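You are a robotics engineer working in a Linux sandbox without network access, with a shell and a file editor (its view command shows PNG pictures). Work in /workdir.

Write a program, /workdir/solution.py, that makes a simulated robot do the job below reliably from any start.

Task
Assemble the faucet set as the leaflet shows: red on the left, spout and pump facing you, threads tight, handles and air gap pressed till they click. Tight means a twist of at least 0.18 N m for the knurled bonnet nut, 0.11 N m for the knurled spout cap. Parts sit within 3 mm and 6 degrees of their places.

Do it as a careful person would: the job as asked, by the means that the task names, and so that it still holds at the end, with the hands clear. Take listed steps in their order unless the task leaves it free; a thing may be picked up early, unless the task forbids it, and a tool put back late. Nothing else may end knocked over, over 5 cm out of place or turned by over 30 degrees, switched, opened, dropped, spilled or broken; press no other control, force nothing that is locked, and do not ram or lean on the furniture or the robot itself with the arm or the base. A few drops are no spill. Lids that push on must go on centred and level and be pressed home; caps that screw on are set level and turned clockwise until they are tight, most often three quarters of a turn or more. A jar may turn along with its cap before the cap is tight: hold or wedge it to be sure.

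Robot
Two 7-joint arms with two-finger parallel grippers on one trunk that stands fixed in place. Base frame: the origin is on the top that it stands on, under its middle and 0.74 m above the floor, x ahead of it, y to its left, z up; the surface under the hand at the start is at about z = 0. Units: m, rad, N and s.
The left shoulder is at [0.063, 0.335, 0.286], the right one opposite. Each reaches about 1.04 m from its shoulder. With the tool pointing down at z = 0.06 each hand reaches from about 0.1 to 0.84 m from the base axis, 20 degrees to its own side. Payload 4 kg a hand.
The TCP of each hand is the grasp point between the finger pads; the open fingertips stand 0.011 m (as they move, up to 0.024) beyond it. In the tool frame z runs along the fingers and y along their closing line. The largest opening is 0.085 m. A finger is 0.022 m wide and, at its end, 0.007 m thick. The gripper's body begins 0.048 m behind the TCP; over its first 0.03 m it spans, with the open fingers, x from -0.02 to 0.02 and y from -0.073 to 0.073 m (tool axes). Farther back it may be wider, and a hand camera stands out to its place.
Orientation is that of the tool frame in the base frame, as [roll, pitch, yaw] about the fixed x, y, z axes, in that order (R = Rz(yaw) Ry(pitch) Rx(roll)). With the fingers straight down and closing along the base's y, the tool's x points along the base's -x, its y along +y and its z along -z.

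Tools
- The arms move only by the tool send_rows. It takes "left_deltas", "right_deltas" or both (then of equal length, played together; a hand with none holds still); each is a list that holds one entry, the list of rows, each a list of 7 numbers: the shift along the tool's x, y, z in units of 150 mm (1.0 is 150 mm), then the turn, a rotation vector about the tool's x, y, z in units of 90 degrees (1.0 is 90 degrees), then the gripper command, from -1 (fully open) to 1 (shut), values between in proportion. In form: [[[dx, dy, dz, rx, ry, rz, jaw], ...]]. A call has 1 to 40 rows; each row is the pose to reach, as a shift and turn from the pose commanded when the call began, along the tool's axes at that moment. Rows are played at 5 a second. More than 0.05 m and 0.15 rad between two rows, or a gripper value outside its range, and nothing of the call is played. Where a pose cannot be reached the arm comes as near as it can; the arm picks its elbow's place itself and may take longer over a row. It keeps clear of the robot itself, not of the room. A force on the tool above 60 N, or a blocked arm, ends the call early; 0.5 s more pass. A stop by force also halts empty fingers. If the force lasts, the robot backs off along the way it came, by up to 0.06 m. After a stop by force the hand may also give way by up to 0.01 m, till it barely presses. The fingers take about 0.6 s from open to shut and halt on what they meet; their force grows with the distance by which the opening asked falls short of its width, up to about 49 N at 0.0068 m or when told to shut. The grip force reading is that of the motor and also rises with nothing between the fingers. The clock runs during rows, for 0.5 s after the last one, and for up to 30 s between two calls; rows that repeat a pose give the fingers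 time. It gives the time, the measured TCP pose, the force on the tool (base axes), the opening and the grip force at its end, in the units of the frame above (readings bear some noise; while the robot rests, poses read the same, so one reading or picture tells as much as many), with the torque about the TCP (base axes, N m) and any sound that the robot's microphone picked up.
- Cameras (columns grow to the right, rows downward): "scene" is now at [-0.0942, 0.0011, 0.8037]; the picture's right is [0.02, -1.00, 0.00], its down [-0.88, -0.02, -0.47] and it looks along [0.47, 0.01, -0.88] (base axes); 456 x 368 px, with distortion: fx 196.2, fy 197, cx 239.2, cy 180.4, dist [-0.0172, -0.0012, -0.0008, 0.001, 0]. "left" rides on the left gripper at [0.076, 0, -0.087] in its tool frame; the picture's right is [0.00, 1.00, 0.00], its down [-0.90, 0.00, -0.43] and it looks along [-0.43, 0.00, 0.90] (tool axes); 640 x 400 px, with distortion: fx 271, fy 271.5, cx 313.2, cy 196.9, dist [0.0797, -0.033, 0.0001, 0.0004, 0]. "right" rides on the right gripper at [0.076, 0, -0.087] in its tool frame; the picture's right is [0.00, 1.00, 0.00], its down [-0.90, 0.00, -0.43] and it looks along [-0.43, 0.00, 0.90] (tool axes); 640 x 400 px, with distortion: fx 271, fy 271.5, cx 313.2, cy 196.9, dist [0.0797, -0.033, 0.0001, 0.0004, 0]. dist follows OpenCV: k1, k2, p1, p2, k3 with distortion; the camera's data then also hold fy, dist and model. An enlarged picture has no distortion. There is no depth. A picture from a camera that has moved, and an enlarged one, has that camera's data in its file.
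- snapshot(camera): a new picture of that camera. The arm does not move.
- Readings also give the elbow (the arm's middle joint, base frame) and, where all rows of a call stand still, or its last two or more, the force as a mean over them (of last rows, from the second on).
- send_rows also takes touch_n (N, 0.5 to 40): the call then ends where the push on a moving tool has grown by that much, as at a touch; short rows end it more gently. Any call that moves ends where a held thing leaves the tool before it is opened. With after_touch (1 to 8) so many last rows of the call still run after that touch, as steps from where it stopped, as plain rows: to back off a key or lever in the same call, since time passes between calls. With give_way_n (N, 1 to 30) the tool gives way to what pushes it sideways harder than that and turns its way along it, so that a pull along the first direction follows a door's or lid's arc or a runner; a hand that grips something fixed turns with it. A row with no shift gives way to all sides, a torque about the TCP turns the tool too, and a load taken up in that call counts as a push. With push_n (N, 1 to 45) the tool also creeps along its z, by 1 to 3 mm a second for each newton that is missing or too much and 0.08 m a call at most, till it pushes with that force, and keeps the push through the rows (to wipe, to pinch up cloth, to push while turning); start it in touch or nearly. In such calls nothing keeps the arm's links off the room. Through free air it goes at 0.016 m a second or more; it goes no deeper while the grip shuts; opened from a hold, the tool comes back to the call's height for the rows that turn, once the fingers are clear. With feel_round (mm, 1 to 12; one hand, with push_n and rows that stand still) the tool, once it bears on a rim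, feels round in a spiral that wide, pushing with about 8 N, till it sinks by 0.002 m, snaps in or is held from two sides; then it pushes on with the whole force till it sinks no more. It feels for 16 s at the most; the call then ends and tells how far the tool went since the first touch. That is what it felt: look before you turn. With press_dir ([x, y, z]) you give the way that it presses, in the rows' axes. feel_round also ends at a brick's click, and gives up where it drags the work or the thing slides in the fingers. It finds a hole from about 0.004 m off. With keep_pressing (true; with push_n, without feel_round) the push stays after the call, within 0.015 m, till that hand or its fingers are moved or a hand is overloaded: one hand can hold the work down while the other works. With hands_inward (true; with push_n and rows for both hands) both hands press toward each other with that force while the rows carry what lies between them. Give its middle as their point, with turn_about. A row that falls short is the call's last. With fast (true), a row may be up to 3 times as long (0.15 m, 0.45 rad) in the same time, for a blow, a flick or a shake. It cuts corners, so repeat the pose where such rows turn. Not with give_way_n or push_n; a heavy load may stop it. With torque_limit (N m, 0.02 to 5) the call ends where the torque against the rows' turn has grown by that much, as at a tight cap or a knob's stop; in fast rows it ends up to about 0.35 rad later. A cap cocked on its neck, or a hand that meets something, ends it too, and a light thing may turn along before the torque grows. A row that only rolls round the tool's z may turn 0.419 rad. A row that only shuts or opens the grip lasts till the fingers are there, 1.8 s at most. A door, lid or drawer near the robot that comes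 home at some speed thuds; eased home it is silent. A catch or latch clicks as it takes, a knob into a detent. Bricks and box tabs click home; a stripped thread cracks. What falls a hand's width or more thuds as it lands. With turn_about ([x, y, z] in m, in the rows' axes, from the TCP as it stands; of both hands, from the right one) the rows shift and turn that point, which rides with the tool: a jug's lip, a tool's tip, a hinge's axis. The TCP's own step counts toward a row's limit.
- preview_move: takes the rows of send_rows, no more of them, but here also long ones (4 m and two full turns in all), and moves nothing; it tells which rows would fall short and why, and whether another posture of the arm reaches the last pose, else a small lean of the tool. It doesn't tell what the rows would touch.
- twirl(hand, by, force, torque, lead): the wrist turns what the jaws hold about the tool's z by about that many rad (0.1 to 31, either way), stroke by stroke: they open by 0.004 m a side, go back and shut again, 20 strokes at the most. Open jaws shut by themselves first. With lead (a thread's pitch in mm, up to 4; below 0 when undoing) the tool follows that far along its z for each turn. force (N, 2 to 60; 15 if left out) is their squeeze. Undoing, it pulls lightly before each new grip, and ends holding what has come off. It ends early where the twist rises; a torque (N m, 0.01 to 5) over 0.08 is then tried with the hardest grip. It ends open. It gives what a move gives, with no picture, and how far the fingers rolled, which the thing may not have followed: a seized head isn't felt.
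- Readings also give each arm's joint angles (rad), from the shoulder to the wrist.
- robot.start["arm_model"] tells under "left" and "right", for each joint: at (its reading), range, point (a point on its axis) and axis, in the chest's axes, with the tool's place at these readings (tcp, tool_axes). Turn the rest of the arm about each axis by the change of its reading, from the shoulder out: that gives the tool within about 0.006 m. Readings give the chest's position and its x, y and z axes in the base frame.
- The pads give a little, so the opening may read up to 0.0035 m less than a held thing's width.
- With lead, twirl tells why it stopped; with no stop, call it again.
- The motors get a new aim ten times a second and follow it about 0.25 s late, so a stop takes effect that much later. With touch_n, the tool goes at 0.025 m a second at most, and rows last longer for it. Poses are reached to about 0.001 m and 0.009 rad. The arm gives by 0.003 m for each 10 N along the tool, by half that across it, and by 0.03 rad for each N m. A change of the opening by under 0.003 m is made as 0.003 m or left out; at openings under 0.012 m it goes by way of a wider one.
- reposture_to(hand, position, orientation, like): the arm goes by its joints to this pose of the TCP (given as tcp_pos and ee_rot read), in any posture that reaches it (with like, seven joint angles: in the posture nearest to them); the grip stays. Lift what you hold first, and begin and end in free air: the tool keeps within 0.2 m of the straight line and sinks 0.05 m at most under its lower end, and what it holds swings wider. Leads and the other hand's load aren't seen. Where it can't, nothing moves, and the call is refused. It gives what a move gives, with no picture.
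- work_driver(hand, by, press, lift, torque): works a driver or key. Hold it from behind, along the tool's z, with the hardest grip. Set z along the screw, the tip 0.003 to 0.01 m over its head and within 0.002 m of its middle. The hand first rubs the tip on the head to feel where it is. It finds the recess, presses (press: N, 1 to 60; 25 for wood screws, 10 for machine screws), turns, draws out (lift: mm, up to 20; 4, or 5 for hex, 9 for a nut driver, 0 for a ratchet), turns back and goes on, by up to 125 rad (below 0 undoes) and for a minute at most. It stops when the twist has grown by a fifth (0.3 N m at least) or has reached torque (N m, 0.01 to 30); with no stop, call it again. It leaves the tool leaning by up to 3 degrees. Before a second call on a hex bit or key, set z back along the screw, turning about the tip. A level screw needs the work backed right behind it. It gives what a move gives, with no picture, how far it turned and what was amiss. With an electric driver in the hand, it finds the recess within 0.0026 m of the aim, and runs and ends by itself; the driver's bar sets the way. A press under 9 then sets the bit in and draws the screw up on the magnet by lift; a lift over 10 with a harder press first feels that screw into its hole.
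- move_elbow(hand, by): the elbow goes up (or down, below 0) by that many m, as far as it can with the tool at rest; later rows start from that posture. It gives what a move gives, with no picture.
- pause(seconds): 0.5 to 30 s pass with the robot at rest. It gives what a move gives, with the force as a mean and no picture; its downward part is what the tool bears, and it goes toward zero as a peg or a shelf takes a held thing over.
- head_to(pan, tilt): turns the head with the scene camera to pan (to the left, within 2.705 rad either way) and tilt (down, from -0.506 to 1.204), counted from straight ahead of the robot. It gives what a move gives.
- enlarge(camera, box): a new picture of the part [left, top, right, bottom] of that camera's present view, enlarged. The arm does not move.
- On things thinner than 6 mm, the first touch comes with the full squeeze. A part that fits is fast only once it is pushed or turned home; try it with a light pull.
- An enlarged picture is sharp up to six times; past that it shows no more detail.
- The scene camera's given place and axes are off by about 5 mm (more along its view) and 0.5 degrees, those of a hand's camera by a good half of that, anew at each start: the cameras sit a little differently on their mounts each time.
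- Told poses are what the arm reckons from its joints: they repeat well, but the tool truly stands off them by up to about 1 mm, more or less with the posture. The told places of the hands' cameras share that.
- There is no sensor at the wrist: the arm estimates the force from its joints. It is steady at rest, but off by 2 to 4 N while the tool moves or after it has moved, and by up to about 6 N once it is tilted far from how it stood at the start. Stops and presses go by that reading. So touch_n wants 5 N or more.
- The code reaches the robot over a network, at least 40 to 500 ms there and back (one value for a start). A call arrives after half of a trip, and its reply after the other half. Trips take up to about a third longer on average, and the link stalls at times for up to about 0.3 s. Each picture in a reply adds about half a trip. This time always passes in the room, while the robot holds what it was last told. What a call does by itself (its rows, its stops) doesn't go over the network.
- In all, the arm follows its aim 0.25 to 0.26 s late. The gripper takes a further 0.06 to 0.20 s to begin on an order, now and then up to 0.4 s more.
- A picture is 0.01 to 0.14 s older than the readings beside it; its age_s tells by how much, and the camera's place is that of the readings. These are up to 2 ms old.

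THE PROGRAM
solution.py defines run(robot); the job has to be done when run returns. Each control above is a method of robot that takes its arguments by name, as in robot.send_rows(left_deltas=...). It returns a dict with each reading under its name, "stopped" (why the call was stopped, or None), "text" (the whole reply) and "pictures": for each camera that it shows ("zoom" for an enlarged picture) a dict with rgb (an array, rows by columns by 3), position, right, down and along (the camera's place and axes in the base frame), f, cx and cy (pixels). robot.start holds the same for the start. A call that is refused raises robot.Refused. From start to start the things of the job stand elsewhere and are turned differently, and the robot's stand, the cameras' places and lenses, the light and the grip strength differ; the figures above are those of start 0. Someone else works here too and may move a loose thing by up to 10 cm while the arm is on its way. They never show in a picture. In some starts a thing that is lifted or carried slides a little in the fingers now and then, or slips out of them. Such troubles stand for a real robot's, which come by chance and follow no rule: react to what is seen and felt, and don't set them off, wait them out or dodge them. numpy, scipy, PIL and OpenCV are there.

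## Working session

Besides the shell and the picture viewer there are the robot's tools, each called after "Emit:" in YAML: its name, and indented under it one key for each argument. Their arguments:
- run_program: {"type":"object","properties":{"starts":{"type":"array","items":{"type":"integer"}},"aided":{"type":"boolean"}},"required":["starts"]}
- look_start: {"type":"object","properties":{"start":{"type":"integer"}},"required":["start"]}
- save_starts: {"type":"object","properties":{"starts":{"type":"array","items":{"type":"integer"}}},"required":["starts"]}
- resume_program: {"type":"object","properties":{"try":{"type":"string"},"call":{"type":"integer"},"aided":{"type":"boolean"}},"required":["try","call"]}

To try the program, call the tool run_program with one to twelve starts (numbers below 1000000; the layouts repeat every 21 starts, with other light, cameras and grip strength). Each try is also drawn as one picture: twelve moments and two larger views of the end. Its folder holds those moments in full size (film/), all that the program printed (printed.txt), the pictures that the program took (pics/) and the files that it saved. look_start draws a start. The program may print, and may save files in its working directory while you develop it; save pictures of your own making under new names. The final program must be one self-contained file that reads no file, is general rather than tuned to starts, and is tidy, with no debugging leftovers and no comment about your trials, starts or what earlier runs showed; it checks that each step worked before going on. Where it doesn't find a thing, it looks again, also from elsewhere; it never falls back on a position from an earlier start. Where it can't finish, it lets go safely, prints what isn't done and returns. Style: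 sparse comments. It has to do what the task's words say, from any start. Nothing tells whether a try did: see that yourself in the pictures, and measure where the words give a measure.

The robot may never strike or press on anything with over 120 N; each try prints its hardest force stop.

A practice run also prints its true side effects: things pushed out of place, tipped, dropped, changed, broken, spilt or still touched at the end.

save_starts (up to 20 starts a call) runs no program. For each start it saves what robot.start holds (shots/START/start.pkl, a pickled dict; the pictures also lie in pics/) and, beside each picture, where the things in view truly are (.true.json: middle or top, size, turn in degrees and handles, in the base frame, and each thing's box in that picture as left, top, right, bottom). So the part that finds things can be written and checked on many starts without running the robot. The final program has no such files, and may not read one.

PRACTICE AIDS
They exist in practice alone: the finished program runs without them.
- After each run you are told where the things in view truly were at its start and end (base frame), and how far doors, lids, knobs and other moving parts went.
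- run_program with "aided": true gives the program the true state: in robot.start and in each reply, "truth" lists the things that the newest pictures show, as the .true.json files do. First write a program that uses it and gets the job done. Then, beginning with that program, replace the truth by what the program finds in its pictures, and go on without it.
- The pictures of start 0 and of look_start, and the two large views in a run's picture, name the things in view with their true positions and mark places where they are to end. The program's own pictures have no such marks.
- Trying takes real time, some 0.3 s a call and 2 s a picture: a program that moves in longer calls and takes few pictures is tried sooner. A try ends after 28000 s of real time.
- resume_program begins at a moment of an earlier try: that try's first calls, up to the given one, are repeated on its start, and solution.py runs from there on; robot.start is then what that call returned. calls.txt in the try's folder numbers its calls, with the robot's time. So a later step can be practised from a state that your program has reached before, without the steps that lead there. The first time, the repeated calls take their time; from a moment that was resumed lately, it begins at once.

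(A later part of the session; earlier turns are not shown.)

```bash
cd /workdir; cat src/10_geom.py src/20_shapes.py src/25_parts.py
```

```text
"""Assembles the kitchen faucet set in the order of its leaflet."""
import contextlib
import dataclasses
import functools
import itertools

import cv2
import numpy as np
from scipy import ndimage
from scipy.optimize import least_squares
from scipy.spatial import cKDTree
from scipy.spatial.transform import Rotation

MM = 0.001
DEG = np.pi / 180
EX, EY, EZ = np.eye(3)


class Trouble(Exception):
    """A step did not work out and may be tried again."""


class Lost(Trouble):
    """The part is no longer in the fingers."""


# ---------------------------------------------------------------- poses

def unit(v):
    return v / np.maximum(np.linalg.norm(v, axis=-1, keepdims=True), 1e-12)


def wrap(a, period=2 * np.pi):
    return (a + period / 2) % period - period / 2


def pose(p=(0, 0, 0), R=np.eye(3)):
    T = np.eye(4)
    T[:3, :3], T[:3, 3] = R, p
    return T


def shift(x=0.0, y=0.0, z=0.0):
    return pose((x, y, z))


def turn(axis, angle=1.0):
    return pose(R=cv2.Rodrigues(np.asarray(axis, float) * angle)[0])


def inv(T):
    return pose(-T[:3, 3] @ T[:3, :3], T[:3, :3].T)


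def apply(T, points):
    return np.asarray(points) @ T[:3, :3].T + T[:3, 3]


def rotvec(T):
    return Rotation.from_matrix(T[:3, :3]).as_rotvec()


def about(point, T):
    return pose(point) @ T @ pose(-np.asarray(point))


def gap(A, B):
    D = inv(A) @ B
    return np.linalg.norm(D[:3, 3]), np.linalg.norm(rotvec(D))


def near(A, B, far, angle):
    return np.less(gap(A, B), (far, angle)).all()


def blend(A, B, t):
    D = inv(A) @ B
    return A @ pose(D[:3, 3] * t) @ turn(rotvec(D), t)


def yaw_of(T):
    return np.arctan2(T[1, 0], T[0, 0])


def lean_of(T):
    return np.arccos(np.clip(T[2, 2], -1, 1))


def at_height(T, z):
    return shift(z=z - T[2, 3]) @ T


def box_around(points, half):
    corners = np.array(list(itertools.product((-1, 1), repeat=3))) * half
    return (np.reshape(points, (-1, 1, 3)) + corners).reshape(-1, 3)


def downward(yaw=0.0, tilt=0.0):
    """Fingers down, the camera toward yaw; tilt leans the wrist to the camera's side."""
    return turn(EZ, yaw) @ turn(EY, tilt) @ turn(EX, np.pi)


# ---------------------------------------------------------------- shapes (drawn in mm)

WOOD, GREY, BRASS, RED, BLUE, GREEN, CHROME, ANY = range(8)


def circle(radius, step):
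    a = np.linspace(0, 2 * np.pi, max(8, int(2 * np.pi * radius / step)), endpoint=False)
    return np.column_stack([np.cos(a), np.sin(a), 0 * a])


def pointing(origin, direction):
    z = unit(np.asarray(direction, float))
    x = unit(np.cross(EY if abs(z[1]) < 0.9 else EX, z))
    return pose(np.asarray(origin) * MM, np.column_stack([x, np.cross(z, x), z]))


class Shape:
    """A surface as points (place, normal, curl, finish) and creases (place, two normals)."""

    def __init__(self, step=0.8):
        self.step, self.skin, self.creases = step, np.zeros((0, 10)), np.zeros((0, 9))

    def add(self, T, points, *vectors, finish=None):
        columns = [apply(T, points * MM)] + [np.broadcast_to(v, points.shape) @ T[:3, :3].T for v in vectors]
        if finish is None:
            self.creases = np.vstack([self.creases, np.hstack(columns)])
        else:
            self.skin = np.vstack([self.skin, np.column_stack(columns + [np.full(len(points), finish)])])

    def sweep(self, finish, profile, T, rim):
        """Sweeps a profile of (offset, height), listed with the solid on its left, round a rim."""
        profile = np.array(profile, float)
        normals = unit(np.diff(profile, axis=0)[:, ::-1] * [1, -1])
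        for i, (a, b, n) in enumerate(zip(profile, profile[1:], normals)):
            count = int(np.ceil(np.linalg.norm(b - a) / self.step))
            for r, z in a + np.outer((np.arange(count) + 0.5) / count, b - a):
                points, out = rim(r)
                self.add(T, points + EZ * z, out * n[0] + EZ * n[1],
                         (np.roll(out, 1, 0) - out) * n[0] / 2, finish=finish)
            m = normals[i - 1]
            if (i or np.array_equal(a, profile[-1])) and m @ n < 0.85:
                points, out = rim(a[0])
                self.add(T, points + EZ * a[1], out * n[0] + EZ * n[1], out * m[0] + EZ * m[1])
        return self

    def lathe(self, finish, profile, T=pose()):
        return self.sweep(finish, profile, T, lambda r: (circle(r, self.step) * r, circle(r, self.step)))

    def seam(self, radius, height, slope=0):
        """A line that shows all round a wall or, with a slope, on a top."""
        out = circle(radius, self.step)
        self.add(pose(), out * radius + EZ * height, unit(out + EZ * 30 * slope), unit(out + EZ * (60 * slope + 0.01)))
        return self

    def tube(self, finish, path, radius):
        path = np.array([(x, 0, z) for x, z in path], float)
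        for a, b in zip(path, path[1:]):
            self.lathe(finish, [(radius, 0), (radius, np.linalg.norm(b - a))], pointing(a, b - a))
        return self

    def block(self, finish, middle, half, low, high, corner=0.0, bevel=0.1, holes=()):
        """An upright block with rounded corners, a bevelled top and holes of (x, y, radius)."""
        T, inner = shift(middle[0] * MM, middle[1] * MM), np.array(half) - corner
        grid = np.stack(np.meshgrid(*[np.linspace(-h, h, int(2 * h / self.step) + 2) for h in half], 0), -1)
        grid = grid.reshape(-1, 3)
        keep = np.linalg.norm(np.maximum(np.abs(grid[:, :2]) - inner, 0), axis=1) <= max(corner - bevel, 0) + 1e-6
        for x, y, r in holes:
            keep &= np.hypot(grid[:, 0] - x, grid[:, 1] - y) > r
            self.lathe(finish, [(r + 0.1, high), (r, high), (r, high - 3)], T @ shift(x * MM, y * MM))
        self.add(T, grid[keep] + EZ * high, EZ, 0, finish=finish)
        ends = np.array([(1, 1, 0), (-1, 1, 0), (-1, -1, 0), (1, -1, 0)]) * [*inner, 0]
        points, out = [], []
        for i in range(4):
            count = int(np.linalg.norm(ends[i] - ends[i - 1]) / self.step) + 2
            bend = np.linspace(0, 1, int(1.6 * corner / self.step))
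            points += [*np.linspace(ends[i - 1], ends[i], count), *[ends[i]] * len(bend)]
            out += [(np.cos(a), np.sin(a), 0) for a in np.pi / 2 * (i + np.r_[np.zeros(count), bend])]
        points, out = np.array(points), np.array(out)
        profile = [(corner - 0.1, low), (corner, low), (corner, high - bevel), (corner - bevel, high), (corner - bevel - 0.1, high)]
        profile = profile if bevel > 0.1 else profile[:2] + [(corner, high), profile[-1]]
        return self.sweep(finish, profile, T, lambda r: (points + out * r, out))

    @functools.cache
    def hull(self, cell=0.003):
        return thin(self.skin[:, :3], cell)

    def standing(self, T, height=0.0):
        """The pose T, raised or lowered until the shape's lowest point is at the height."""
        return shift(z=height - apply(T, np.vstack([self.skin[:, :3], self.creases[:, :3]]))[:, 2].min()) @ T


def thin(points, cell):
    return points[np.unique(np.round(points / cell), axis=0, return_index=True)[1]]


def tip_reach(width):
    """How far the fingertips stand beyond the TCP at this opening."""
    return np.sqrt(0.0575 ** 2 - (width / 2 - 0.0055) ** 2) - 0.0328


def by_millimetre(build):
    cached = functools.cache(build)
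    return lambda width: cached(int(np.clip(round(width / MM), 0, 85)) * MM)


def finger_blocks(width):
    """Pad, pad holder and link of a finger, each as half width, thickness, back end and front end."""
    tip = tip_reach(width) / MM
    return [(11, 7, tip - 37, tip), (9, 13, tip - 33, tip - 7), (19, 32, -50, tip - 33)]


@by_millimetre
def finger_shape(width):
    shape = Shape(2)
    for (half, thick, low, high), side in itertools.product(finger_blocks(width), (-1, 1)):
        shape.block(ANY, (0, side * (width / MM + thick) / 2), (half, thick / 2), low, high)
    return shape


def pad_shape(width):
    """The edges of the finger pads that the hand's camera sees."""
    tip, shape = tip_reach(width) / MM, Shape()
    for side in (-1, 1):
        y = side * (width / 2 / MM + np.array([-0.07, 1.42, 6.54]))
        lines = [((10.8, at, tip - 34), (10.8, at, tip - 4), EX, EY) for at in y]
        lines += [((10.8, y[1], z), (10.8, y[2], z), EX, EZ) for z in (tip - 3.2, tip - 37.1)]
        lines += [((-10.8, y[0], tip - 34), (-10.8, y[0], tip - 5), EX, -side * EY),
                  ((-7, y[0], tip), (7, y[0], tip), EZ, -side * EY)]
        for a, b, *normals in lines:
            shape.add(pose(), np.linspace(a, b, 24), *normals)
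    return shape


@by_millimetre
def hand_points(width):
    """Points on the hand, its camera and the wrist, with 3 mm to spare behind the fingers."""
    body = Shape(8).block(ANY, (0, 0), (23, 67 + width / MM / 10), -100, -43)
    body.block(ANY, (-7, 0), (51, 42), -150, -76, 20).block(ANY, (70, 0), (32, 20), -125, -73)
    body.lathe(ANY, [(48, -330), (48, -150)])
    return np.vstack([finger_shape(width).hull(0.004), body.hull(0.01)])


@functools.cache
def limb_shape(length):
    return Shape(8).lathe(ANY, [(0, -50), (68, -50), (68, length + 50), (0, length + 50)])


def cartridge_shape(colour):
    shape = Shape().lathe(colour, [(0, 0), (9.4, 0), (10, 0.6), (10, 25.3), (13.5, 25.3), (13.5, 29.4), (7, 29.4)])
    return shape.lathe(ANY, [(7, 29.4), (7, 40.8), (5.5, 42.4), (4.35, 42.4), (4.35, 62.4), (3.2, 63.6), (0, 63.6)])


def handle_shape(colour):
    shape = Shape().lathe(CHROME, [(0, 22), (22, 22), (22, 0), (25, 0), (24.3, 27), (20.5, 33), (11.4, 41),
                                   (10.5, 47), (11.9, 52), (11.9, 64.3), (9, 67.3), (7.4, 67.3)])
    for d in (EX, EY, -EX, -EY):
        shape.lathe(CHROME, [(4.1, 11.5), (5.4, 28.2), (4.7, 29), (0, 29)], pointing(EZ * 58.5, d))
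    return shape.lathe(colour, [(7.4, 67.3), (0, 67.6)]).seam(7.4, 67.3, 1)


def spout_shape():
    shape = Shape().lathe(CHROME, [(12.8, 0), (19, 0), (19, 63.6), (18.4, 64.2), (12.8, 64.2), (12.8, 0)])
    shape.lathe(CHROME, [(10.6, 0), (10.6, 8), (9, 9)], pointing((16, 0, 33.2), (1, 0, 0.17)))
    shape.lathe(CHROME, [(0, 0), (10.5, 0), (10.5, 15), (9, 15)], shift(0.17, 0, 0.046))
    return shape.tube(CHROME, [(24.7, 34.7), (38, 37.4), (58, 43.3), (77.5, 52.3), (97, 63), (116.5, 72.4), (136, 79.1),
                               (153, 82.3), (162, 81.3), (168, 77), (170, 70), (170, 61)], 9)


def pump_shape():
    shape = Shape().lathe(GREY, [(0, 0), (3, 0), (3, 45), (5, 45), (7.1, 47), (7.1, 75)])
    shape.lathe(CHROME, [(7.1, 75), (13, 75), (13, 107), (11.3, 109), (0, 109)])
    return shape.tube(CHROME, [(13, 100.5), (49, 101.2), (57, 100.5), (63, 97.5), (67.5, 93.3)], 3.5)


def nut_shape():
    return Shape().lathe(BRASS, [(16.8, 0), (20.25, 0), (20.25, 17.3), (19.8, 18), (7.5, 18), (7.5, 14), (8.5, 13),
                                 (15.8, 13), (15.8, 1), (16.8, 0)]).seam(20.25, 13.5)


def plate_shape():
    return Shape(1.2).block(CHROME, (0, 0), (130, 28), 0, 20, 12, 1, [(-100, 0, 17), (0, 0, 13.5), (100, 0, 17)])


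def spout_cap_shape():
    return Shape().lathe(CHROME, [(0, 10), (5, 10), (5, 1.3), (6.3, 0), (18.3, 0), (18.3, 10.7), (17.3, 16), (16.7, 17),
                                  (11.7, 21.6), (0, 24)]).seam(18.3, 10.7)


def gap_cap_shape():
    return Shape().lathe(GREEN, [(0, 13), (14.4, 13), (14.4, 1), (15.4, 0), (17.4, 0), (17.4, 15.8), (15.5, 17.8),
                                 (0, 17.8)]).seam(17.4, 13)


def cover_shape():
    return Shape().lathe(CHROME, [(0, 40), (18.5, 40), (18.5, 1), (19.5, 0), (21.5, 0), (21.5, 43), (18.6, 46), (0, 46)]
                         ).seam(21.5, 39.7)


def collar_shape():
    return Shape().lathe(CHROME, [(7.5, 0), (12.6, 0), (12.6, 18), (19.9, 18), (19.9, 35.2), (19.3, 36), (9.5, 36),
                                  (7.5, 34), (7.5, 0)])


def valve_shape():
    """The valve body and the air gap, about the foot of the spout's post."""
    shape = Shape().block(BRASS, (0, 0), (14, 114), 87, 92, 3, 3)
    for y in (-0.1, 0.1):
        shape.lathe(BRASS, [(14.8, 92), (14.8, 109.5), (15.4, 110), (15.4, 118.2), (14.5, 119), (11.9, 119),
                            (10.6, 117.5), (10.6, 94), (0, 94)], shift(y=y))
    shape.lathe(BRASS, [(12.3, 92), (12.3, 165), (9.5, 168), (4.8, 168), (4.8, 178), (3.7, 179), (0, 179)])
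    shape.seam(12.3, 115).seam(12.3, 154.5)
    return shape.lathe(GREY, [(20, 84), (20, 87), (14, 87), (14, 117), (12, 119), (0, 119)], shift(y=-0.178))


def deck_shape():
    return Shape(2).block(GREY, (0, 0), (60, 220), 64, 84, holes=[(0, 178, 13.5)])


def jig_shape():
    """The deck's feet and the holders that are screwed to the bench beside it."""
    shape = Shape(2).lathe(WOOD, [(11, 10), (11, 35), (0, 35)], shift(0.155, -0.385))
    for middle, half, high in [((-35, 285), (22, 22), 12), ((-35, -285), (22, 22), 12), ((0, 385), (27, 27), 20),
                               ((135, 385), (20, 20), 78), ((155, -385), (30, 30), 10),
                               ((0, 120), (56, 19), 64), ((0, -160), (56, 19), 64)]:
        shape.block(WOOD, middle, half, 0, high)
    return shape


# ---------------------------------------------------------------- parts

@dataclasses.dataclass
class Hold:
    """Where the pads may take a part: they close along the frame's y, with their tips between z = 0 and height."""
    frame: np.ndarray
    width: float
    height: float
    most_tilt: float = 180
    cost: float = 0.0
    seats: bool = True

    def grips(self):
        for tilt in np.arange(-self.most_tilt, self.most_tilt + 1, 15) * DEG:
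            side, down = abs(np.sin(tilt)), abs(np.cos(tilt))
            beyond = 4 * side if down > 0.4 else min(8.0, self.width / 2 - 1)
            z = 11 * side + beyond * down if down > 0.4 or self.height >= 22 else self.height / 2
            z = z if np.cos(tilt) > -0.1 else self.height - z
            for flip in (0, np.pi):
                tool = shift(z=z * MM) @ downward(flip, tilt) @ shift(z=beyond * MM - tip_reach(self.width * MM))
                yield Grip(self.frame @ tool, self.width * MM, self.cost + 1.5 * tilt ** 2, self.seats)


@dataclasses.dataclass
class Grip:
    tool: np.ndarray
    width: float
    cost: float
    seats: bool


@dataclasses.dataclass(eq=False)
class Part:
    name: str
    shape: Shape
    place: tuple            # y and z of its foot on the deck
    entry: float            # how far above its place it begins to go on
    holds: list
    rests: list             # the tips and spins with which it can lie
    usual: int = 1          # how many of those are to be expected unless it has fallen
    order: int = 0          # of its symmetry; 0 if it is round
    facing: float = 0.0
    torque: float = 0.0
    clicks: bool = False
    sinks: float = 0.0      # from how far above its place it slides home by itself
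    stands_off: float = 0.0  # how far above its place it stays until it is turned or pressed home
    stands: list = dataclasses.field(default_factory=list)  # its poses in a holder
    hooks: list = dataclasses.field(default_factory=list)   # holes that a fingertip can drag it by
    pose: np.ndarray = None
    fitted: bool = False
    handled: bool = False   # it may no longer lie as it was put out
    last: np.ndarray = None  # where it was before it went missing
    refuted: list = dataclasses.field(default_factory=list)  # places where it was wrongly thought to be

    def lose(self, refute=False):
        if self.pose is not None:
            self.refuted += [self.pose[:3, 3]] * refute
            self.pose, self.last, self.handled = None, self.middle, True

    def points(self, cell=0.003):
        return apply(self.pose, self.shape.hull(cell))

    @property
    def middle(self):
        return self.points().mean(0)

    @property
    def plain(self):
        """Whether it is round and all chrome, and so easily taken for another such part."""
        return not self.order and (self.shape.skin[:, 9] == CHROME).all()

    @property
    def twins(self):
        count = self.order or 24
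        return [turn(EZ, 2 * np.pi * i / count) for i in range(count)]

    def resting(self, rest):
        """Its pose when it lies so, with its middle over the origin."""
        R = turn(EX, rest[0] * DEG) @ turn(EZ, rest[1] * DEG)
        return self.shape.standing(pose(-apply(R, self.shape.hull(0.001).mean(0))) @ R)

    def settled(self, T, height):
        """The rest that the part comes to from T."""
        ups = [(turn(EX, tip * DEG) @ turn(EZ, spin * DEG) @ S)[2, :3] for tip, spin in self.rests for S in self.twins]
        up = T[:3, :3] @ max(ups, key=lambda up: up @ T[2, :3])
        tip = turn(unit(np.cross(up, EZ)), np.arccos(min(up[2], 1)))
        return self.shape.standing(about(apply(T, self.shape.hull().mean(0)), tip) @ T, height)

    def yaws(self, T):
        """The turns about the vertical that make the part at T look different."""
        level = abs(T[2, 2]) > 0.98
        if level and not self.order:
            return [0.0]
        span = 2 * np.pi / (self.order if level else 1)
        radius = np.linalg.norm(apply(T, self.shape.hull())[:, :2].std(0))
        return np.linspace(0, span, int(span * radius / 0.003) + 1, endpoint=False)

    def grips(self):
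        found = [grip for hold in self.holds for grip in hold.grips()]
        return [grip for grip in found if (self.order or grip.tool[1, 1] < 0.5) and self.clears(grip)]

    def clears(self, grip):
        """Whether the hand touches the part with its pads alone."""
        x, y, z = apply(inv(grip.tool), self.shape.hull(0.0015)).T / MM
        out = np.abs(y) - grip.width / 2 / MM
        fingers = [(np.abs(x) < half + 1) & (out > 1) & (out < thick + 5) & (z > low) & (z < high + 1.5)
                   for half, thick, low, high in finger_blocks(grip.width)]
        return not np.any(fingers) and z[np.abs(x) < 26].min() > -42 and z.min() > -70


def hold(z, width, height, x=0.0, yaw=0.0, **options):
    return Hold(shift(x * MM, 0, z * MM) @ turn(EZ, yaw * DEG), width, height, **options)


def sideways(frame, width):
    """Holds on a tube along the frame's x, for a part that lies on its side."""
    return [Hold(frame @ turn(EX, a) @ shift(z=-0.004), width, 8, 30, 1, False) for a in (np.pi / 2, -np.pi / 2)]


def endwise(length):
    """A hold on both ends of a part that lies on its side."""
    return Hold(shift(z=length / 2 * MM) @ turn(EX, np.pi / 2) @ shift(z=-0.004), length, 0, 0, 2, False)


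def catalogue():
    """The parts in the leaflet's order."""
    tumbles = [(0, 0), (180, 0), (90, 0)]
    sides = [('hot', RED, 100), ('cold', BLUE, -100)]
    nut = nut_shape()
    parts = [Part(f'{name} cartridge', cartridge_shape(colour), (y, 93.7), 25.3,
                  [hold(31.5, 14, 10, most_tilt=30), hold(45, 9, 19, most_tilt=90, cost=0.5),
                   hold(0, 20, 22, most_tilt=135, seats=False), endwise(63.6)],
                  [(0, 0), (82, 0), (105, 0)]) for name, colour, y in sides]
    parts.append(Part('deck plate', plate_shape(), (0, 84), 95,
                      [hold(3, 56, 17, x, most_tilt=30, cost=c) for x, c in ((42, 0), (62, 0.6))]
                      + [hold(3, 56, 14, x, cost=c, seats=False) for x, c in ((0, 0), (50, 0.5), (100, 2))]
                      + [hold(3, 16, 14, 122, yaw=90, most_tilt=15, cost=5, seats=False)],
                      [(0, 0)], order=2, facing=np.pi / 2, sinks=12, hooks=[(-0.1, 0, 0), (0.1, 0, 0)]))
    parts += [Part(f'{name} bonnet nut', nut, (y, 111), 46.3, [hold(3, 40.5, 12), endwise(18)], tumbles,
                   torque=0.27, stands_off=4.5) for name, _, y in sides]
    parts.append(Part('spout', spout_shape(), (0, 104), 75,
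                      [hold(49, 38, 22, yaw=90, most_tilt=60), hold(29, 18, 20, 55, most_tilt=30, cost=5),
                       *sideways(shift(0.055, 0, 0.0424) @ turn(EY, -0.33), 18)],
                      [(90, -3), (-90, 3), (-16, 90)], usual=0, order=1, facing=np.pi,
                      stands=[shift(z=0.012) @ turn(EY, 3 * DEG)]))
    parts.append(Part('spout cap', spout_cap_shape(), (0, 169), 10, [hold(2, 36.5, 14), endwise(24)], tumbles,
                      torque=0.18, stands_off=5))
    parts += [Part(f'{name} handle', handle_shape(colour), (y, 105), 52.3,
                   [hold(8, 49, 18, yaw=45), hold(49, 58, 18, most_tilt=45, cost=1.5), endwise(67.6),
                    *[hold(2, 49, 24, yaw=yaw, cost=2, seats=False) for yaw in (0, 22, 45, 68)],
                    *[Hold(pointing((17, 0, 58.5), EX) @ turn(EZ, yaw * DEG), 10.5, 12, 60, 4, False)
                      for yaw in (0, 45, 90, 135)]],
                   [(0, 0), (180, 0), (90, 45)], order=4, clicks=True, stands_off=3) for name, colour, y in sides]
    parts.append(Part('air gap cap', gap_cap_shape(), (-178, 106), 13, [hold(3, 35, 12), endwise(17.8)], tumbles,
                      clicks=True, stands_off=3))
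    parts.append(Part('pump collar', collar_shape(), (178, 66), 18,
                      [hold(21, 40, 12), hold(2, 25, 12, cost=1, seats=False), endwise(36)], tumbles + [(69, 0)], sinks=6))
    parts.append(Part('air gap cover', cover_shape(), (-178, 88), 36, [hold(20, 43, 23), endwise(46)], tumbles,
                      clicks=True, stands_off=3))
    crosswise = [hold(z, width, 22, yaw=90 + spin, most_tilt=90, cost=cost, seats=width > 20) for spin in (-7.5, 7.5)
                 for z, width, cost in ((71, 26, 0), (65, 26, 0.3), (50, 14, 1))]
    parts.append(Part('soap pump', pump_shape(), (178, 27), 75,
                      [*[hold(84, 26, 24, yaw=yaw, most_tilt=30, cost=abs(yaw) / 100) for yaw in (0, 30, -30)],
                       hold(95, 7, 9, 38, most_tilt=30, cost=5), *crosswise, *sideways(shift(0.032, 0, 0.101), 7)],
                      [(90, -7.5), (-90, 7.5)], usual=2, order=1, facing=np.pi, sinks=13, stands=[shift(z=0.003)]))
    return parts
```

```bash
cd /workdir; cat src/30_vision.py src/40_arm.py
```

```text
# ---------------------------------------------------------------- vision

def ramp(x, zero, one):
    return np.clip((x - zero) / (one - zero), 0, 1)


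def tones(rgb):
    """Lightness, warmth and greenness, on a log scale."""
    r, g, b = cv2.split(np.log(cv2.GaussianBlur(rgb.astype(np.float32), (0, 0), 0.9) + 6))
    return np.dstack([(r + g + b) / 3, r - b, g - (r + b) / 2])


def eye_of(picture):
    return pose(picture['position'], np.column_stack([picture[k] for k in ('right', 'down', 'along')]))


def bench_tone(picture):
    """The warmth and greenness of the bench: the commonest among the warmer pixels."""
    tone = tones(picture['rgb'])[::3, ::3, 1:].reshape(-1, 2)
    tone = tone[tone[:, 0] > np.percentile(tone[:, 0], 90) - 0.2]
    return np.median(tone, axis=0)


def sample(image, uv):
    return cv2.remap(image, uv.astype(np.float32), None, cv2.INTER_LINEAR, borderMode=cv2.BORDER_REPLICATE)


class View:
    """An undistorted picture with its camera's pose."""

    def __init__(self, picture, eye, wood):
        self.eye, self.f, self.centre = eye, picture['f'], np.array([picture['cx'], picture['cy']])
        self.tones = tones(picture['rgb'])
        self.size = np.array(self.tones.shape[1::-1])
        tone = self.tones[..., 1:] - wood
        bench = (np.abs(tone) < (0.15, 0.035)).all(2)
        if bench.mean() > 0.15:
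            tone -= np.median(tone[bench], axis=0)
        warm, green = tone[..., 0], tone[..., 1]
        self.colours = {GREEN: ramp(green, 0.1, 0.25) * ramp(warm, 0.0, -0.2), BLUE: ramp(warm, -0.46, -0.68),
                        RED: ramp(green, -0.12, -0.25) * ramp(warm, -0.1, 0.1),
                        BRASS: ramp(warm + 3 * green, 0.28, 0.5) * ramp(warm, 0.0, 0.15)}
        vivid = np.max(list(self.colours.values()), axis=0)
        self.colours[GREY] = ramp(warm + 1.5 * green, -0.12, -0.26) * (1 - vivid)
        self.colours[WOOD] = 1 - np.maximum(vivid, self.colours[GREY])
        # Glare washes brass out to the hue of the bench, but leaves it lighter.
        around = ndimage.median_filter(self.tones[::16, ::16, 0], 13, mode='reflect')
        glare = ramp(self.tones[..., 0] - cv2.resize(around, tuple(self.size)), 0.14, 0.26)
        self.colours[BRASS] = np.maximum(self.colours[BRASS], glare * ramp(warm + 3 * green, -0.05, 0.1))
        self.front = self.robot = self.depths([])

    def project(self, points):
        p = apply(inv(self.eye), points)
        z = np.maximum(p[..., 2], 0.01)
        return self.centre + self.f * p[..., :2] / z[..., None], z

    def keep_new(self, earlier):
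        """Takes all that an earlier view from the same place shows alike for bare bench."""
        uv = np.stack(np.meshgrid(*map(np.arange, self.size)), -1)
        rays = np.dstack([(uv - self.centre) / self.f, np.ones(uv.shape[:2])]) @ self.eye[:3, :3].T
        uv = earlier.project(self.eye[:3, 3] + rays * self.eye[2, 3] / np.maximum(-rays[..., 2:], 0.1))[0]
        then = sample(earlier.tones, uv)
        now, around = self.tones - np.median(self.tones - then, axis=(0, 1)), np.ones((5, 5), np.uint8)
        excess = (np.maximum(now - cv2.dilate(then, around), cv2.erode(then, around) - now) * [1, 1, 2]).max(2)
        new = cv2.morphologyEx(ramp(excess, 0.04, 0.09), cv2.MORPH_CLOSE, np.ones((15, 15), np.uint8))
        self.colours = {k: (colour * new + (k == WOOD) * (1 - new)).astype(np.float32) for k, colour in self.colours.items()}

    def footprint(self):
        """The middle and half size of a box round what it shows of the bench."""
        corners = (np.array([(0, 0), (1, 0), (0, 1), (1, 1)]) * self.size - self.centre) / self.f
        rays = unit(np.column_stack([corners, np.ones(4)])) @ self.eye[:3, :3].T
        ends = rays[:, :2] * self.eye[2, 3] / np.maximum(-rays[:, 2:], 0.6)
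        ends = np.vstack([ends, 0.7 * ends]) + self.eye[:2, 3]
        return (ends.min(0) + ends.max(0)) / 2, np.ptp(ends, axis=0) / 2

    def pixels(self, points):
        """Rows and columns of the points, their depths, and which are in the picture."""
        uv, z = self.project(points)
        at = np.clip(np.round(uv), 0, self.size - 1).astype(int)
        return (at[..., 1], at[..., 0]), z, ((uv > 1) & (uv < self.size - 2)).all(-1) & (z > 0.02)

    def depths(self, things):
        """The depth picture of some shapes at their poses."""
        front = np.full(self.size[::-1], 9, np.float32)
        for shape, T in things:
            if not self.pixels(apply(T, shape.hull(0.01)))[2].any():
                continue
            (v, u), z, inside = self.pixels(apply(T, shape.skin[:, :3]))
            if inside.any():
                layer = np.full_like(front, 9)
                np.minimum.at(layer, (v[inside], u[inside]), z[inside].astype(np.float32))
                k = 2 * int(0.6 * shape.step * MM * self.f / np.percentile(z[inside], 10) + 0.7) + 1
                front = np.minimum(front, cv2.erode(layer, np.ones((k, k), np.uint8)))
        return front

    def sees(self, points, front, slack=0.002):
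        at, z, inside = self.pixels(points)
        return inside & (z < front[at] + slack)

    def edges(self, shape, T, front):
        """The shape's visible edge points, with their normals in the picture."""
        eye = apply(inv(T), self.eye[:3, 3])
        skin, fold = shape.skin, shape.creases
        ray = skin[:, :3] - eye
        rim = np.abs((skin[:, 3:6] * ray).sum(1)) < np.abs((skin[:, 6:9] * ray).sum(1))
        fold = fold[np.minimum(*[(fold[:, i:i + 3] * (fold[:, :3] - eye)).sum(1) for i in (3, 6)]) < 0]
        points = apply(T, np.vstack([skin[rim, :3], fold[:, :3]]))
        out = unit(np.vstack([skin[rim, 3:6], fold[:, 3:6] + fold[:, 6:9]])) @ T[:3, :3].T
        along = unit(np.vstack([np.cross(skin[rim, 3:6], skin[rim, 6:9]), np.cross(fold[:, 3:6], fold[:, 6:9])]))
        lift = shape.step * MM + 1.5 * np.linalg.norm(eye) / self.f
        seen = self.sees(points + out * lift, front) & self.sees(points, self.front)
        points, along = points[seen], along[seen] @ T[:3, :3].T
        uv = self.project(points)[0]
        normals = unit(self.project(points + along * 1e-4)[0] - uv)[:, ::-1] * [1, -1]
        cell = max(2.0, 1.2 * MM * self.f / np.linalg.norm(eye))
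        keep = np.unique(np.round(uv / cell) @ [1, 4096], return_index=True)[1]
        keep = keep[::len(keep) // 600 + 1]
        return points[keep], normals[keep]

    def profiles(self, points, normals, half):
        """How much of an edge there is along each normal, every half pixel."""
        line = self.project(points)[0][:, None] + np.arange(-half - 2, half + 2.1, 0.5)[:, None] * normals[:, None]
        side = normals[:, None, ::-1] * [1, -1]
        tone = sum(sample(self.tones, line + k * side) for k in (-1.5, 0, 1.5)) / 3
        slope = np.linalg.norm((tone[:, 2:] - tone[:, :-2]) * [1, 1, 2], axis=2)[:, 3:-3]
        return slope / (slope + 0.02 + np.median(slope, axis=1, keepdims=True))

    def pulls(self, points, normals):
        """How a shift of each point moves it along its normal, in pixels for a metre."""
        uv, z = self.project(points)
        local = np.column_stack([normals, -(normals * (uv - self.centre)).sum(1) / self.f])
        return (local * self.f / z[:, None]) @ self.eye[:3, :3].T


def levers(points, pulls, frame):
    return np.hstack([pulls @ frame[:3, :3], np.cross(points - frame[:3, 3], pulls) @ frame[:3, :3]])


def twist(values):
    return pose(values[:3]) @ turn(values[3:6])


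def consensus(profiles, slopes, mean):
    """The step, in units of its spread, that puts the most points on edges."""
    rng, middle = np.random.default_rng(0), profiles.shape[1] // 2
    rows, step, spread = np.arange(len(profiles)), np.zeros_like(mean), np.eye(len(mean))
    for _ in range(6):
        tries = rng.multivariate_normal(step, spread, 500)
        moves = 2 * tries @ slopes.T
        soft = ndimage.maximum_filter1d(profiles ** 2, 2 * int(0.25 * np.median(moves.std(0))) + 1, axis=1)
        at = np.clip(np.round(moves).astype(int) + middle, 0, 2 * middle)
        merit = soft[rows, at].mean(1) - 0.002 * ((tries - mean) ** 2).sum(1)
        best = tries[np.argsort(-merit)[:30]]
        step, spread = best.mean(0), np.cov(best.T) + 0.1 * spread
    return step


def nearest_edges(profiles, expected):
    """The offset and strength of the edge nearest to each expected offset, in pixels."""
    left, mid, right = profiles[:, :-2], profiles[:, 1:-1], profiles[:, 2:]
    offsets = (np.arange(mid.shape[1]) - mid.shape[1] // 2 + (right - left) / (4 * mid - 2 * left - 2 * right + 1e-6)) / 2
    peak = (mid >= left) & (mid > right) & (mid > 0.25)
    best = np.argmin(np.where(peak, np.abs(offsets - expected[:, None]) / (mid + 0.01), np.inf), axis=1)
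    rows = np.arange(len(best))
    return np.where(peak, offsets, 99)[rows, best], mid[rows, best]


def polish(profiles, slopes, mean, slack):
    step = np.zeros_like(mean)
    for factor in (3, 2.5, 2, 2, 1.5, 1.5, 1, 1, 1, 1):
        expected = slopes @ step
        offsets, strength = nearest_edges(profiles, expected)
        weights = 0.3 * (strength / slack / (1 + ((offsets - expected) / (factor * slack)) ** 2)) ** 2
        step = np.linalg.solve(slopes.T @ (slopes * weights[:, None]) + np.eye(len(step)),
                               slopes.T @ (weights * offsets) + mean)
    return step


def align(view, observe, spread, rounds=(1, 0.4, 0, 0)):
    """Finds the values for which the edges that observe(values) gives lie on the picture's edges."""
    values = np.zeros(len(spread))
    for share in rounds:
        points, normals, slopes = observe(values)
        if len(points) < 10:
            break
        slopes = slopes * spread * (share or 1)
        if share:
            half = int(np.clip(2.5 * np.median(np.linalg.norm(slopes, axis=1)), 6, 60))
            values += consensus(view.profiles(points, normals, half), slopes, -values / spread / share) * spread * share
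        else:
            slack = 0.6 + 0.08 * MM * view.f / view.project(points)[1]
            values += polish(view.profiles(points, normals, 8), slopes, -values / spread, slack) * spread
        values = np.clip(values, -3 * spread, 3 * spread)
    return values


def spreads(*values):
    """Spreads along and about x, y and z, from millimetres and degrees."""
    return np.array(values, float) * np.repeat([MM, DEG], 3)


def fit(view, things, spread, frame, **options):
    """The small motion that makes the things fit the picture; its spread is in the frame's axes."""
    def motion(values):
        return frame @ twist(values) @ inv(frame)

    def observe(values):
        moved = [(shape, motion(values) @ T) for shape, T in things]
        front = view.depths(moved)
        points, normals = map(np.vstack, zip(*[view.edges(shape, T, front) for shape, T in moved]))
        return points, normals, levers(points, view.pulls(points, normals), frame @ pose(values[:3]))

    return motion(align(view, observe, spread, **options))


def evidence(view, things, play=0.3):
    """Which of the things' edge points the picture shows, give or take so many mm, and how strongly."""
    front = view.depths(things)
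    points, normals = map(np.vstack, zip(*[view.edges(shape, T, front) for shape, T in things]))
    if len(points) < 10:
        return np.zeros((2, 1))
    offsets, strength = nearest_edges(view.profiles(points, normals, 8), np.zeros(len(points)))
    slack = 0.8 + play * MM * view.f / view.project(points)[1]
    return ramp(strength, 0.2, 0.45) * ramp(np.abs(offsets), 1.6 * slack, 0.8 * slack), strength


def agreement(view, things, play=0.3):
    return evidence(view, things, play)[0].mean()


def colouring(view, shape, T):
    """How well the colours bear the shape out at T, and how much of it is in sight."""
    skin = shape.skin[::len(shape.skin) // 2500 + 1]
    points, normals = apply(T, skin[:, :3]), skin[:, 3:6] @ T[:3, :3].T
    ray = unit(points - view.eye[:3, 3])
    facing = -(normals * ray).sum(1)
    at, z, inside = view.pixels(points)
    bare = (facing > 0.1) & (~inside | (z < view.depths([(shape, T)])[at] + 0.004))
    seen = bare & inside & (z < view.front[at] + 0.002)
    if not seen.any():
        return 0.0, 0.0
    mirrors_sky = (ray + 2 * facing[:, None] * normals)[:, 2] > 0.45
    finish = np.where((skin[:, 9] == CHROME) & mirrors_sky, GREY, skin[:, 9])
    shares = [np.average(colour[at][here], weights=facing[here]) for k, colour in view.colours.items()
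              if (here := seen & (finish == k)).sum() > 6]
    return np.prod(shares) ** (1 / len(shares)) if shares else 0.7, facing[seen].sum() / facing[bare].sum()


class Match:
    """How well the view bears out a shape at a pose; its weight also counts how much of the view that explains."""

    def __init__(self, view, shape, T, trial):
        hits, strength = evidence(view, [(shape, T)])
        self.pose, self.trial, self.edge = T, trial, hits.mean()
        self.colour, self.share = colouring(view, shape, T)
        self.merit = self.edge * ramp(self.colour, -0.5, 0.5)
        self.weight = (np.mean(hits * strength) - 0.2) * np.sqrt(len(hits)) * ramp(self.colour, -0.5, 0.5)
        self.brass = BRASS in shape.skin[:, 9]

    def plausible(self, edge=0.45):
        """The colour of brass says little, so its edges have to say more."""
        return self.edge > max(edge, 0.65 * self.brass) and self.colour > 0.25 and self.share > 0.08


def match(view, shape, trials, frame=None, favour=0.1, **options):
    """The best fit of a shape from trials of (pose, spread); the others have to beat the first by favour."""
    found = []
    for i, (start, spread) in enumerate(trials):
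        centre = pose(apply(start, shape.hull().mean(0))) if frame is None else frame
        found.append(Match(view, shape, fit(view, [(shape, start)], spread, centre, **options) @ start, i))
        if found[-1].merit > (0.88 if i else 0.97 - favour):
            break
    return max(found, key=lambda seen: seen.merit + favour * (seen.trial == 0))


PLAN_CELL = 0.002


def stencil(shape, T):
    """Groups of points, as seen from above, that should and should not show a colour."""
    points, up = apply(T, shape.skin[:, :3]), shape.skin[:, 3:6] @ T[2, :3]
    order = np.argsort(-points[:, 2])
    cells = np.round(points[order, :2] / PLAN_CELL).astype(int)
    corner = cells.min(0) - 6
    free = np.ones(cells.max(0) - corner + 7, bool)
    free[tuple((cells - corner).T)] = False
    top = order[np.unique(cells @ [1, 4096], return_index=True)[1]]
    top = top[(up[top] > 0.8) | (shape.skin[top, 9] != CHROME)]
    points, finish = points[top], np.where(shape.skin[top, 9] == CHROME, GREY, shape.skin[top, 9]).astype(int)
    away = ndimage.distance_transform_edt(free)
    ring = (np.argwhere((away > 1.9) & (away < 4)) + corner) * PLAN_CELL
    ring = np.column_stack([ring, points[cKDTree(points[:, :2]).query(ring)[1], 2]])
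    rng = np.random.default_rng(0)
    groups = [(k, True, points[finish == k]) for k in np.unique(finish) if k != ANY and (finish == k).sum() > 5]
    groups.append((np.bincount(finish)[:ANY].argmax(), False, ring))
    return [(k, wanted, rng.permutation(p)[:int(np.clip(len(p) / 6, 20, 70))]) for k, wanted, p in groups]


class Plan:
    """The colours of a view, laid out on the bench for any height."""

    def __init__(self, view, middle, half):
        self.view, self.layers, self.pad = view, {}, 120
        self.count = (2 * np.array(half) / PLAN_CELL).astype(int)
        self.corner = np.array(middle[:2]) - half
        axes = [c + PLAN_CELL * np.arange(-self.pad, n + self.pad) for c, n in zip(self.corner, self.count)]
        self.grid = np.stack(np.meshgrid(*axes, 0, indexing='ij'), -1)[:, :, 0].astype(np.float32)

    def layer(self, finish, level):
        if level not in self.layers:
            at, z, inside = self.view.pixels(self.grid + EZ * level * 0.008)
            self.layers[level] = at, inside & (z < self.view.front[at] + 0.012)
        if (finish, level) not in self.layers:
            at, seen = self.layers[level]
            self.layers[finish, level] = np.where(seen, self.view.colours[finish][at], np.float32(0.25))
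        return self.layers[finish, level]

    def search(self, shape, T, yaws, count):
        """The likeliest poses that T takes by a turn about the vertical and a shift."""
        groups, best, which = stencil(shape, T), np.zeros(self.count), np.zeros(self.count)
        for yaw in yaws:
            score = np.ones(self.count, np.float32)
            for finish, wanted, points in groups:
                total = np.zeros(self.count, np.float32)
                cells = np.round(apply(turn(EZ, yaw), points) / (PLAN_CELL, PLAN_CELL, 0.008)).astype(int)
                for i, j, level in cells + (self.pad, self.pad, 0):
                    total += self.layer(finish, level)[i:i + self.count[0], j:j + self.count[1]]
                total /= len(points)
                score *= total ** (1 / (len(groups) - 1)) if wanted else np.maximum(1 - total, 0)
            which[score > best] = yaw
            best = np.maximum(best, score)
        peaks = np.argwhere((best == ndimage.maximum_filter(best, 11)) & (best > 0.3))
        peaks = peaks[np.argsort(-best[tuple(peaks.T)])][:count]
        return [(best[i, j], shift(*self.corner + (i * PLAN_CELL, j * PLAN_CELL)) @ turn(EZ, which[i, j]) @ T)
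                for i, j in peaks]


# ---------------------------------------------------------------- arms

OPEN = 0.085


def spin(axis, angles):
    return Rotation.from_rotvec(np.multiply.outer(angles, axis)).as_matrix()


def zyz(R):
    """Both sets of z-y-z angles of each rotation."""
    a = np.stack([np.arctan2(R[:, 1, 2], R[:, 0, 2]), np.arccos(np.clip(R[:, 2, 2], -1, 1)),
                  np.arctan2(R[:, 2, 1], -R[:, 2, 0])], -1)
    return a, wrap(a * [1, -1, 1] + [np.pi, 0, np.pi])


class Linkage:
    """The arm as a ball joint, a hinge and a ball joint."""
    SWIVELS = np.linspace(-1.2, 1.2, 13) + 0.01

    def __init__(self, model, chest):
        T, points, axes = pose(), [], []
        for point, axis, at in zip(model['point'], model['axis'], model['at']):
            points.append(apply(T, point))
            axes.append(T[:3, :3] @ axis)
            T = T @ about(point, turn(axis, -at))
        self.signs = np.sign(np.sum(axes, 1))
        self.shoulder = np.array([*points[0][:2], points[1][2]]) + chest
        self.lengths = np.diff([points[1][2], points[3][2], points[5][2], apply(T, model['tcp'])[2]])
        self.flange = T[:3, :3] @ np.transpose(model['tool_axes'])
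        self.low, self.high = np.transpose(model['range'])

    def forward(self, q):
        """The tool's pose, and the places of shoulder, elbow and wrist."""
        R, points = np.eye(3), [self.shoulder]
        for i, angle in enumerate(q * self.signs):
            R = R @ turn(EY if i % 2 else EZ, angle)[:3, :3]
            if i % 2:
                points.append(points[-1] + R[:, 2] * self.lengths[i // 2])
        return pose(points[3], R @ self.flange), np.array(points[:3])

    def inverse(self, T, near=None, pull=0.1):
        """The easiest posture for a pose and its strain, or None."""
        upper, fore, hand = self.lengths
        reach = T[:3, 3] - hand * T[:3, 2] - self.shoulder
        d = np.linalg.norm(reach)
        bend = np.arccos(np.clip((d * d - upper ** 2 - fore ** 2) / (2 * upper * fore), -1, 1))
        if not 0.3 < bend < self.high[3] - 0.06:
            return None, np.inf
        u = reach / d
        up = unit(EZ - u[2] * u)
        along = (d * d + upper ** 2 - fore ** 2) / (2 * d)
        out = np.outer(np.cos(self.SWIVELS), up) + np.outer(np.sin(self.SWIVELS), np.cross(u, up))
        z = (along * u + np.sqrt(upper ** 2 - along ** 2) * out) / upper
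        y = np.cross(out, u)
        arm = np.stack([np.cross(y, z), y, z], -1)
        wrist = zyz((arm @ turn(EY, bend)[:3, :3]).transpose(0, 2, 1) @ T[:3, :3] @ self.flange.T)[0]
        q = np.vstack([np.column_stack([s, np.full(len(s), bend), wrist]) for s in zyz(arm)]) * self.signs
        room = np.minimum(q - self.low, self.high - q)
        strain = 4 * (np.maximum(0.5 - room, 0) ** 2).sum(1) + np.tile(self.SWIVELS ** 2, 2)
        strain += 0.1 * q[:, 2] ** 2 + 4 * np.maximum(0.5 - q[:, 5], 0) ** 2
        forearm = self.shoulder + np.linspace(upper * z, np.tile(reach, (len(z), 1)), 5)
        for column, clear in (((0, 0), 0.125), (self.shoulder[:2] * [1, -1], 0.17)):
            strain += 300 * np.tile(np.maximum(clear - np.linalg.norm(forearm[..., :2] - column, axis=2).min(0), 0), 2)
        strain[np.delete(room, 3, 1).min(1) < 0.08] = np.inf
        best = np.argmin(strain if near is None else strain + pull * ((q - near) ** 2).sum(1))
        return (q[best], strain[best]) if np.isfinite(strain[best]) else (None, np.inf)


class Arm:
    def __init__(self, cell, name):
        start = cell.robot.start
        self.cell, self.name, self.side = cell, name, 1 if name == 'left' else -1
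        self.links = Linkage(start['arm_model'][name], np.array(start['chest position']))
        self.aim, self.opening = self.pose, OPEN
        self.camera = inv(self.pose) @ eye_of(start['pictures'][name])
        self.load = None        # the part in the fingers
        self.held = pose()      # its pose in the tool's frame
        self.shown = None       # that pose as the camera last showed it

    def read(self, key):
        return np.array(self.cell.reading[f'{self.name}_{key}'])

    @property
    def pose(self):
        return pose(self.read('tcp_pos'), Rotation.from_euler('xyz', self.read('ee_rot')).as_matrix())

    @property
    def joints(self):
        return self.read('joint angles')

    @property
    def width(self):
        return float(self.read('grip_width'))

    @property
    def force(self):
        return self.read('wrist_force')

    @property
    def limbs(self):
        """Its column, upper arm and forearm as shapes at their poses."""
        joints = np.vstack([self.links.shoulder * [1, 1, 0], self.links.forward(self.joints)[1]])
        return [(limb_shape(round(np.linalg.norm(b - a) / MM)), pointing(a / MM, b - a))
                for a, b in zip(joints, joints[1:])]

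    def call(self, name, aim=None, **arguments):
        """Makes a call that moves the arm; tells whether it ran to its end."""
        reply = self.cell.call(name, **arguments)
        short = reply['stopped'] or 'out of reach' in reply['text']
        self.aim = self.pose if short or aim is None else aim
        if self.load and ('left the tool' in reply['text'] or self.width < 0.003):
            raise Lost('it slipped out of the fingers')
        return not short

    def rows(self, poses):
        jaw = float(np.clip(1 - 2 * self.opening / OPEN, -1, 1))
        steps = [inv(self.aim) @ T for T in poses]
        return {self.name + '_deltas': [[[*map(float, D[:3, 3] / 0.15), *map(float, rotvec(D) / (np.pi / 2)), jaw]
                                         for D in steps]]}

    def reaches(self, poses):
        poses = poses[::-1][::len(poses) // 40 + 1][::-1]
        return 'every row is in reach' in self.cell.call('preview_move', **self.rows(poses))['text']

    def play(self, poses, **options):
        for i in range(0, len(poses), 40):
            some = poses[i:i + 40]
            if not self.call('send_rows', None if 'push_n' in options else some[-1], **self.rows(some), **options):
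                return False
        return True

    def line(self, *goals, step=0.04, swing=0.14, **options):
        poses, here = [], self.aim
        for goal in goals:
            far, angle = gap(here, goal)
            count = max(1, int(np.ceil(max(far / step, angle / swing))))
            poses += [blend(here, goal, (i + 1) / count) for i in range(count)]
            here = goal
        return self.play(poses, **options)

    def go(self, *goals, **options):
        if not self.line(*goals, **options):
            raise Trouble('the hand could not get there')

    def feel(self, *goals, step=0.004, force=9):
        """Moves slowly through the goals; tells whether it got there without a touch."""
        return self.line(*goals, step=step, swing=0.03, touch_n=force)

    def push(self, force, rows=10, **options):
        self.play([self.aim] * rows, push_n=force, press_dir=(-self.aim[2, :3]).tolist(), **options)

    def jaws(self, opening):
        self.opening = opening
        self.play([self.aim])
        return self.width

    def jump(self, T, q):
        return self.call('reposture_to', T, hand=self.name, position=T[:3, 3].tolist(), like=q.tolist(),
                         orientation=Rotation.from_matrix(T[:3, :3]).as_euler('xyz').tolist())


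class Cell:
    """The robot with its latest readings and its cameras."""

    def __init__(self, robot):
        self.robot, self.reading, self.clicked = robot, dict(robot.start), False
        self.arms = [Arm(self, 'left'), Arm(self, 'right')]
        self.lenses = robot.start['pictures']
        self.wood = {name: bench_tone(picture) for name, picture in self.lenses.items()}
        self.mounts = {name: pose() for name in self.lenses}

    def call(self, name, **arguments):
        try:
            reply = getattr(self.robot, name)(**arguments)
        except self.robot.Refused as refusal:
            reply = {'stopped': 'refused', 'text': str(refusal)}
        self.reading.update(reply)
        self.clicked |= 'snap' in reply['text']
        return reply

    def photograph(self, camera, eye, points):
        """An enlarged picture of the points, as far as the camera at eye has them in its field."""
        lens = self.lenses[camera]
        size = np.array(lens['rgb'].shape[1::-1])
        p = apply(inv(eye @ self.mounts[camera]), points)
        uv = np.clip((lens['cx'], lens['cy']) + lens['f'] * p[:, :2] / np.maximum(p[:, 2:], 0.02), 0, size)
        half = size / 2 * np.clip(((np.ptp(uv, axis=0) + 12) / size).max(), 0.2, 1)
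        middle = np.clip((uv.min(0) + uv.max(0)) / 2, half, size - half)
        box = np.round([*(middle - half), *(middle + half)]).astype(int).tolist()
        picture = self.call('enlarge', camera=camera, box=box)['pictures']['zoom']
        return View(picture, eye_of(picture) @ self.mounts[camera], self.wood[camera])
```

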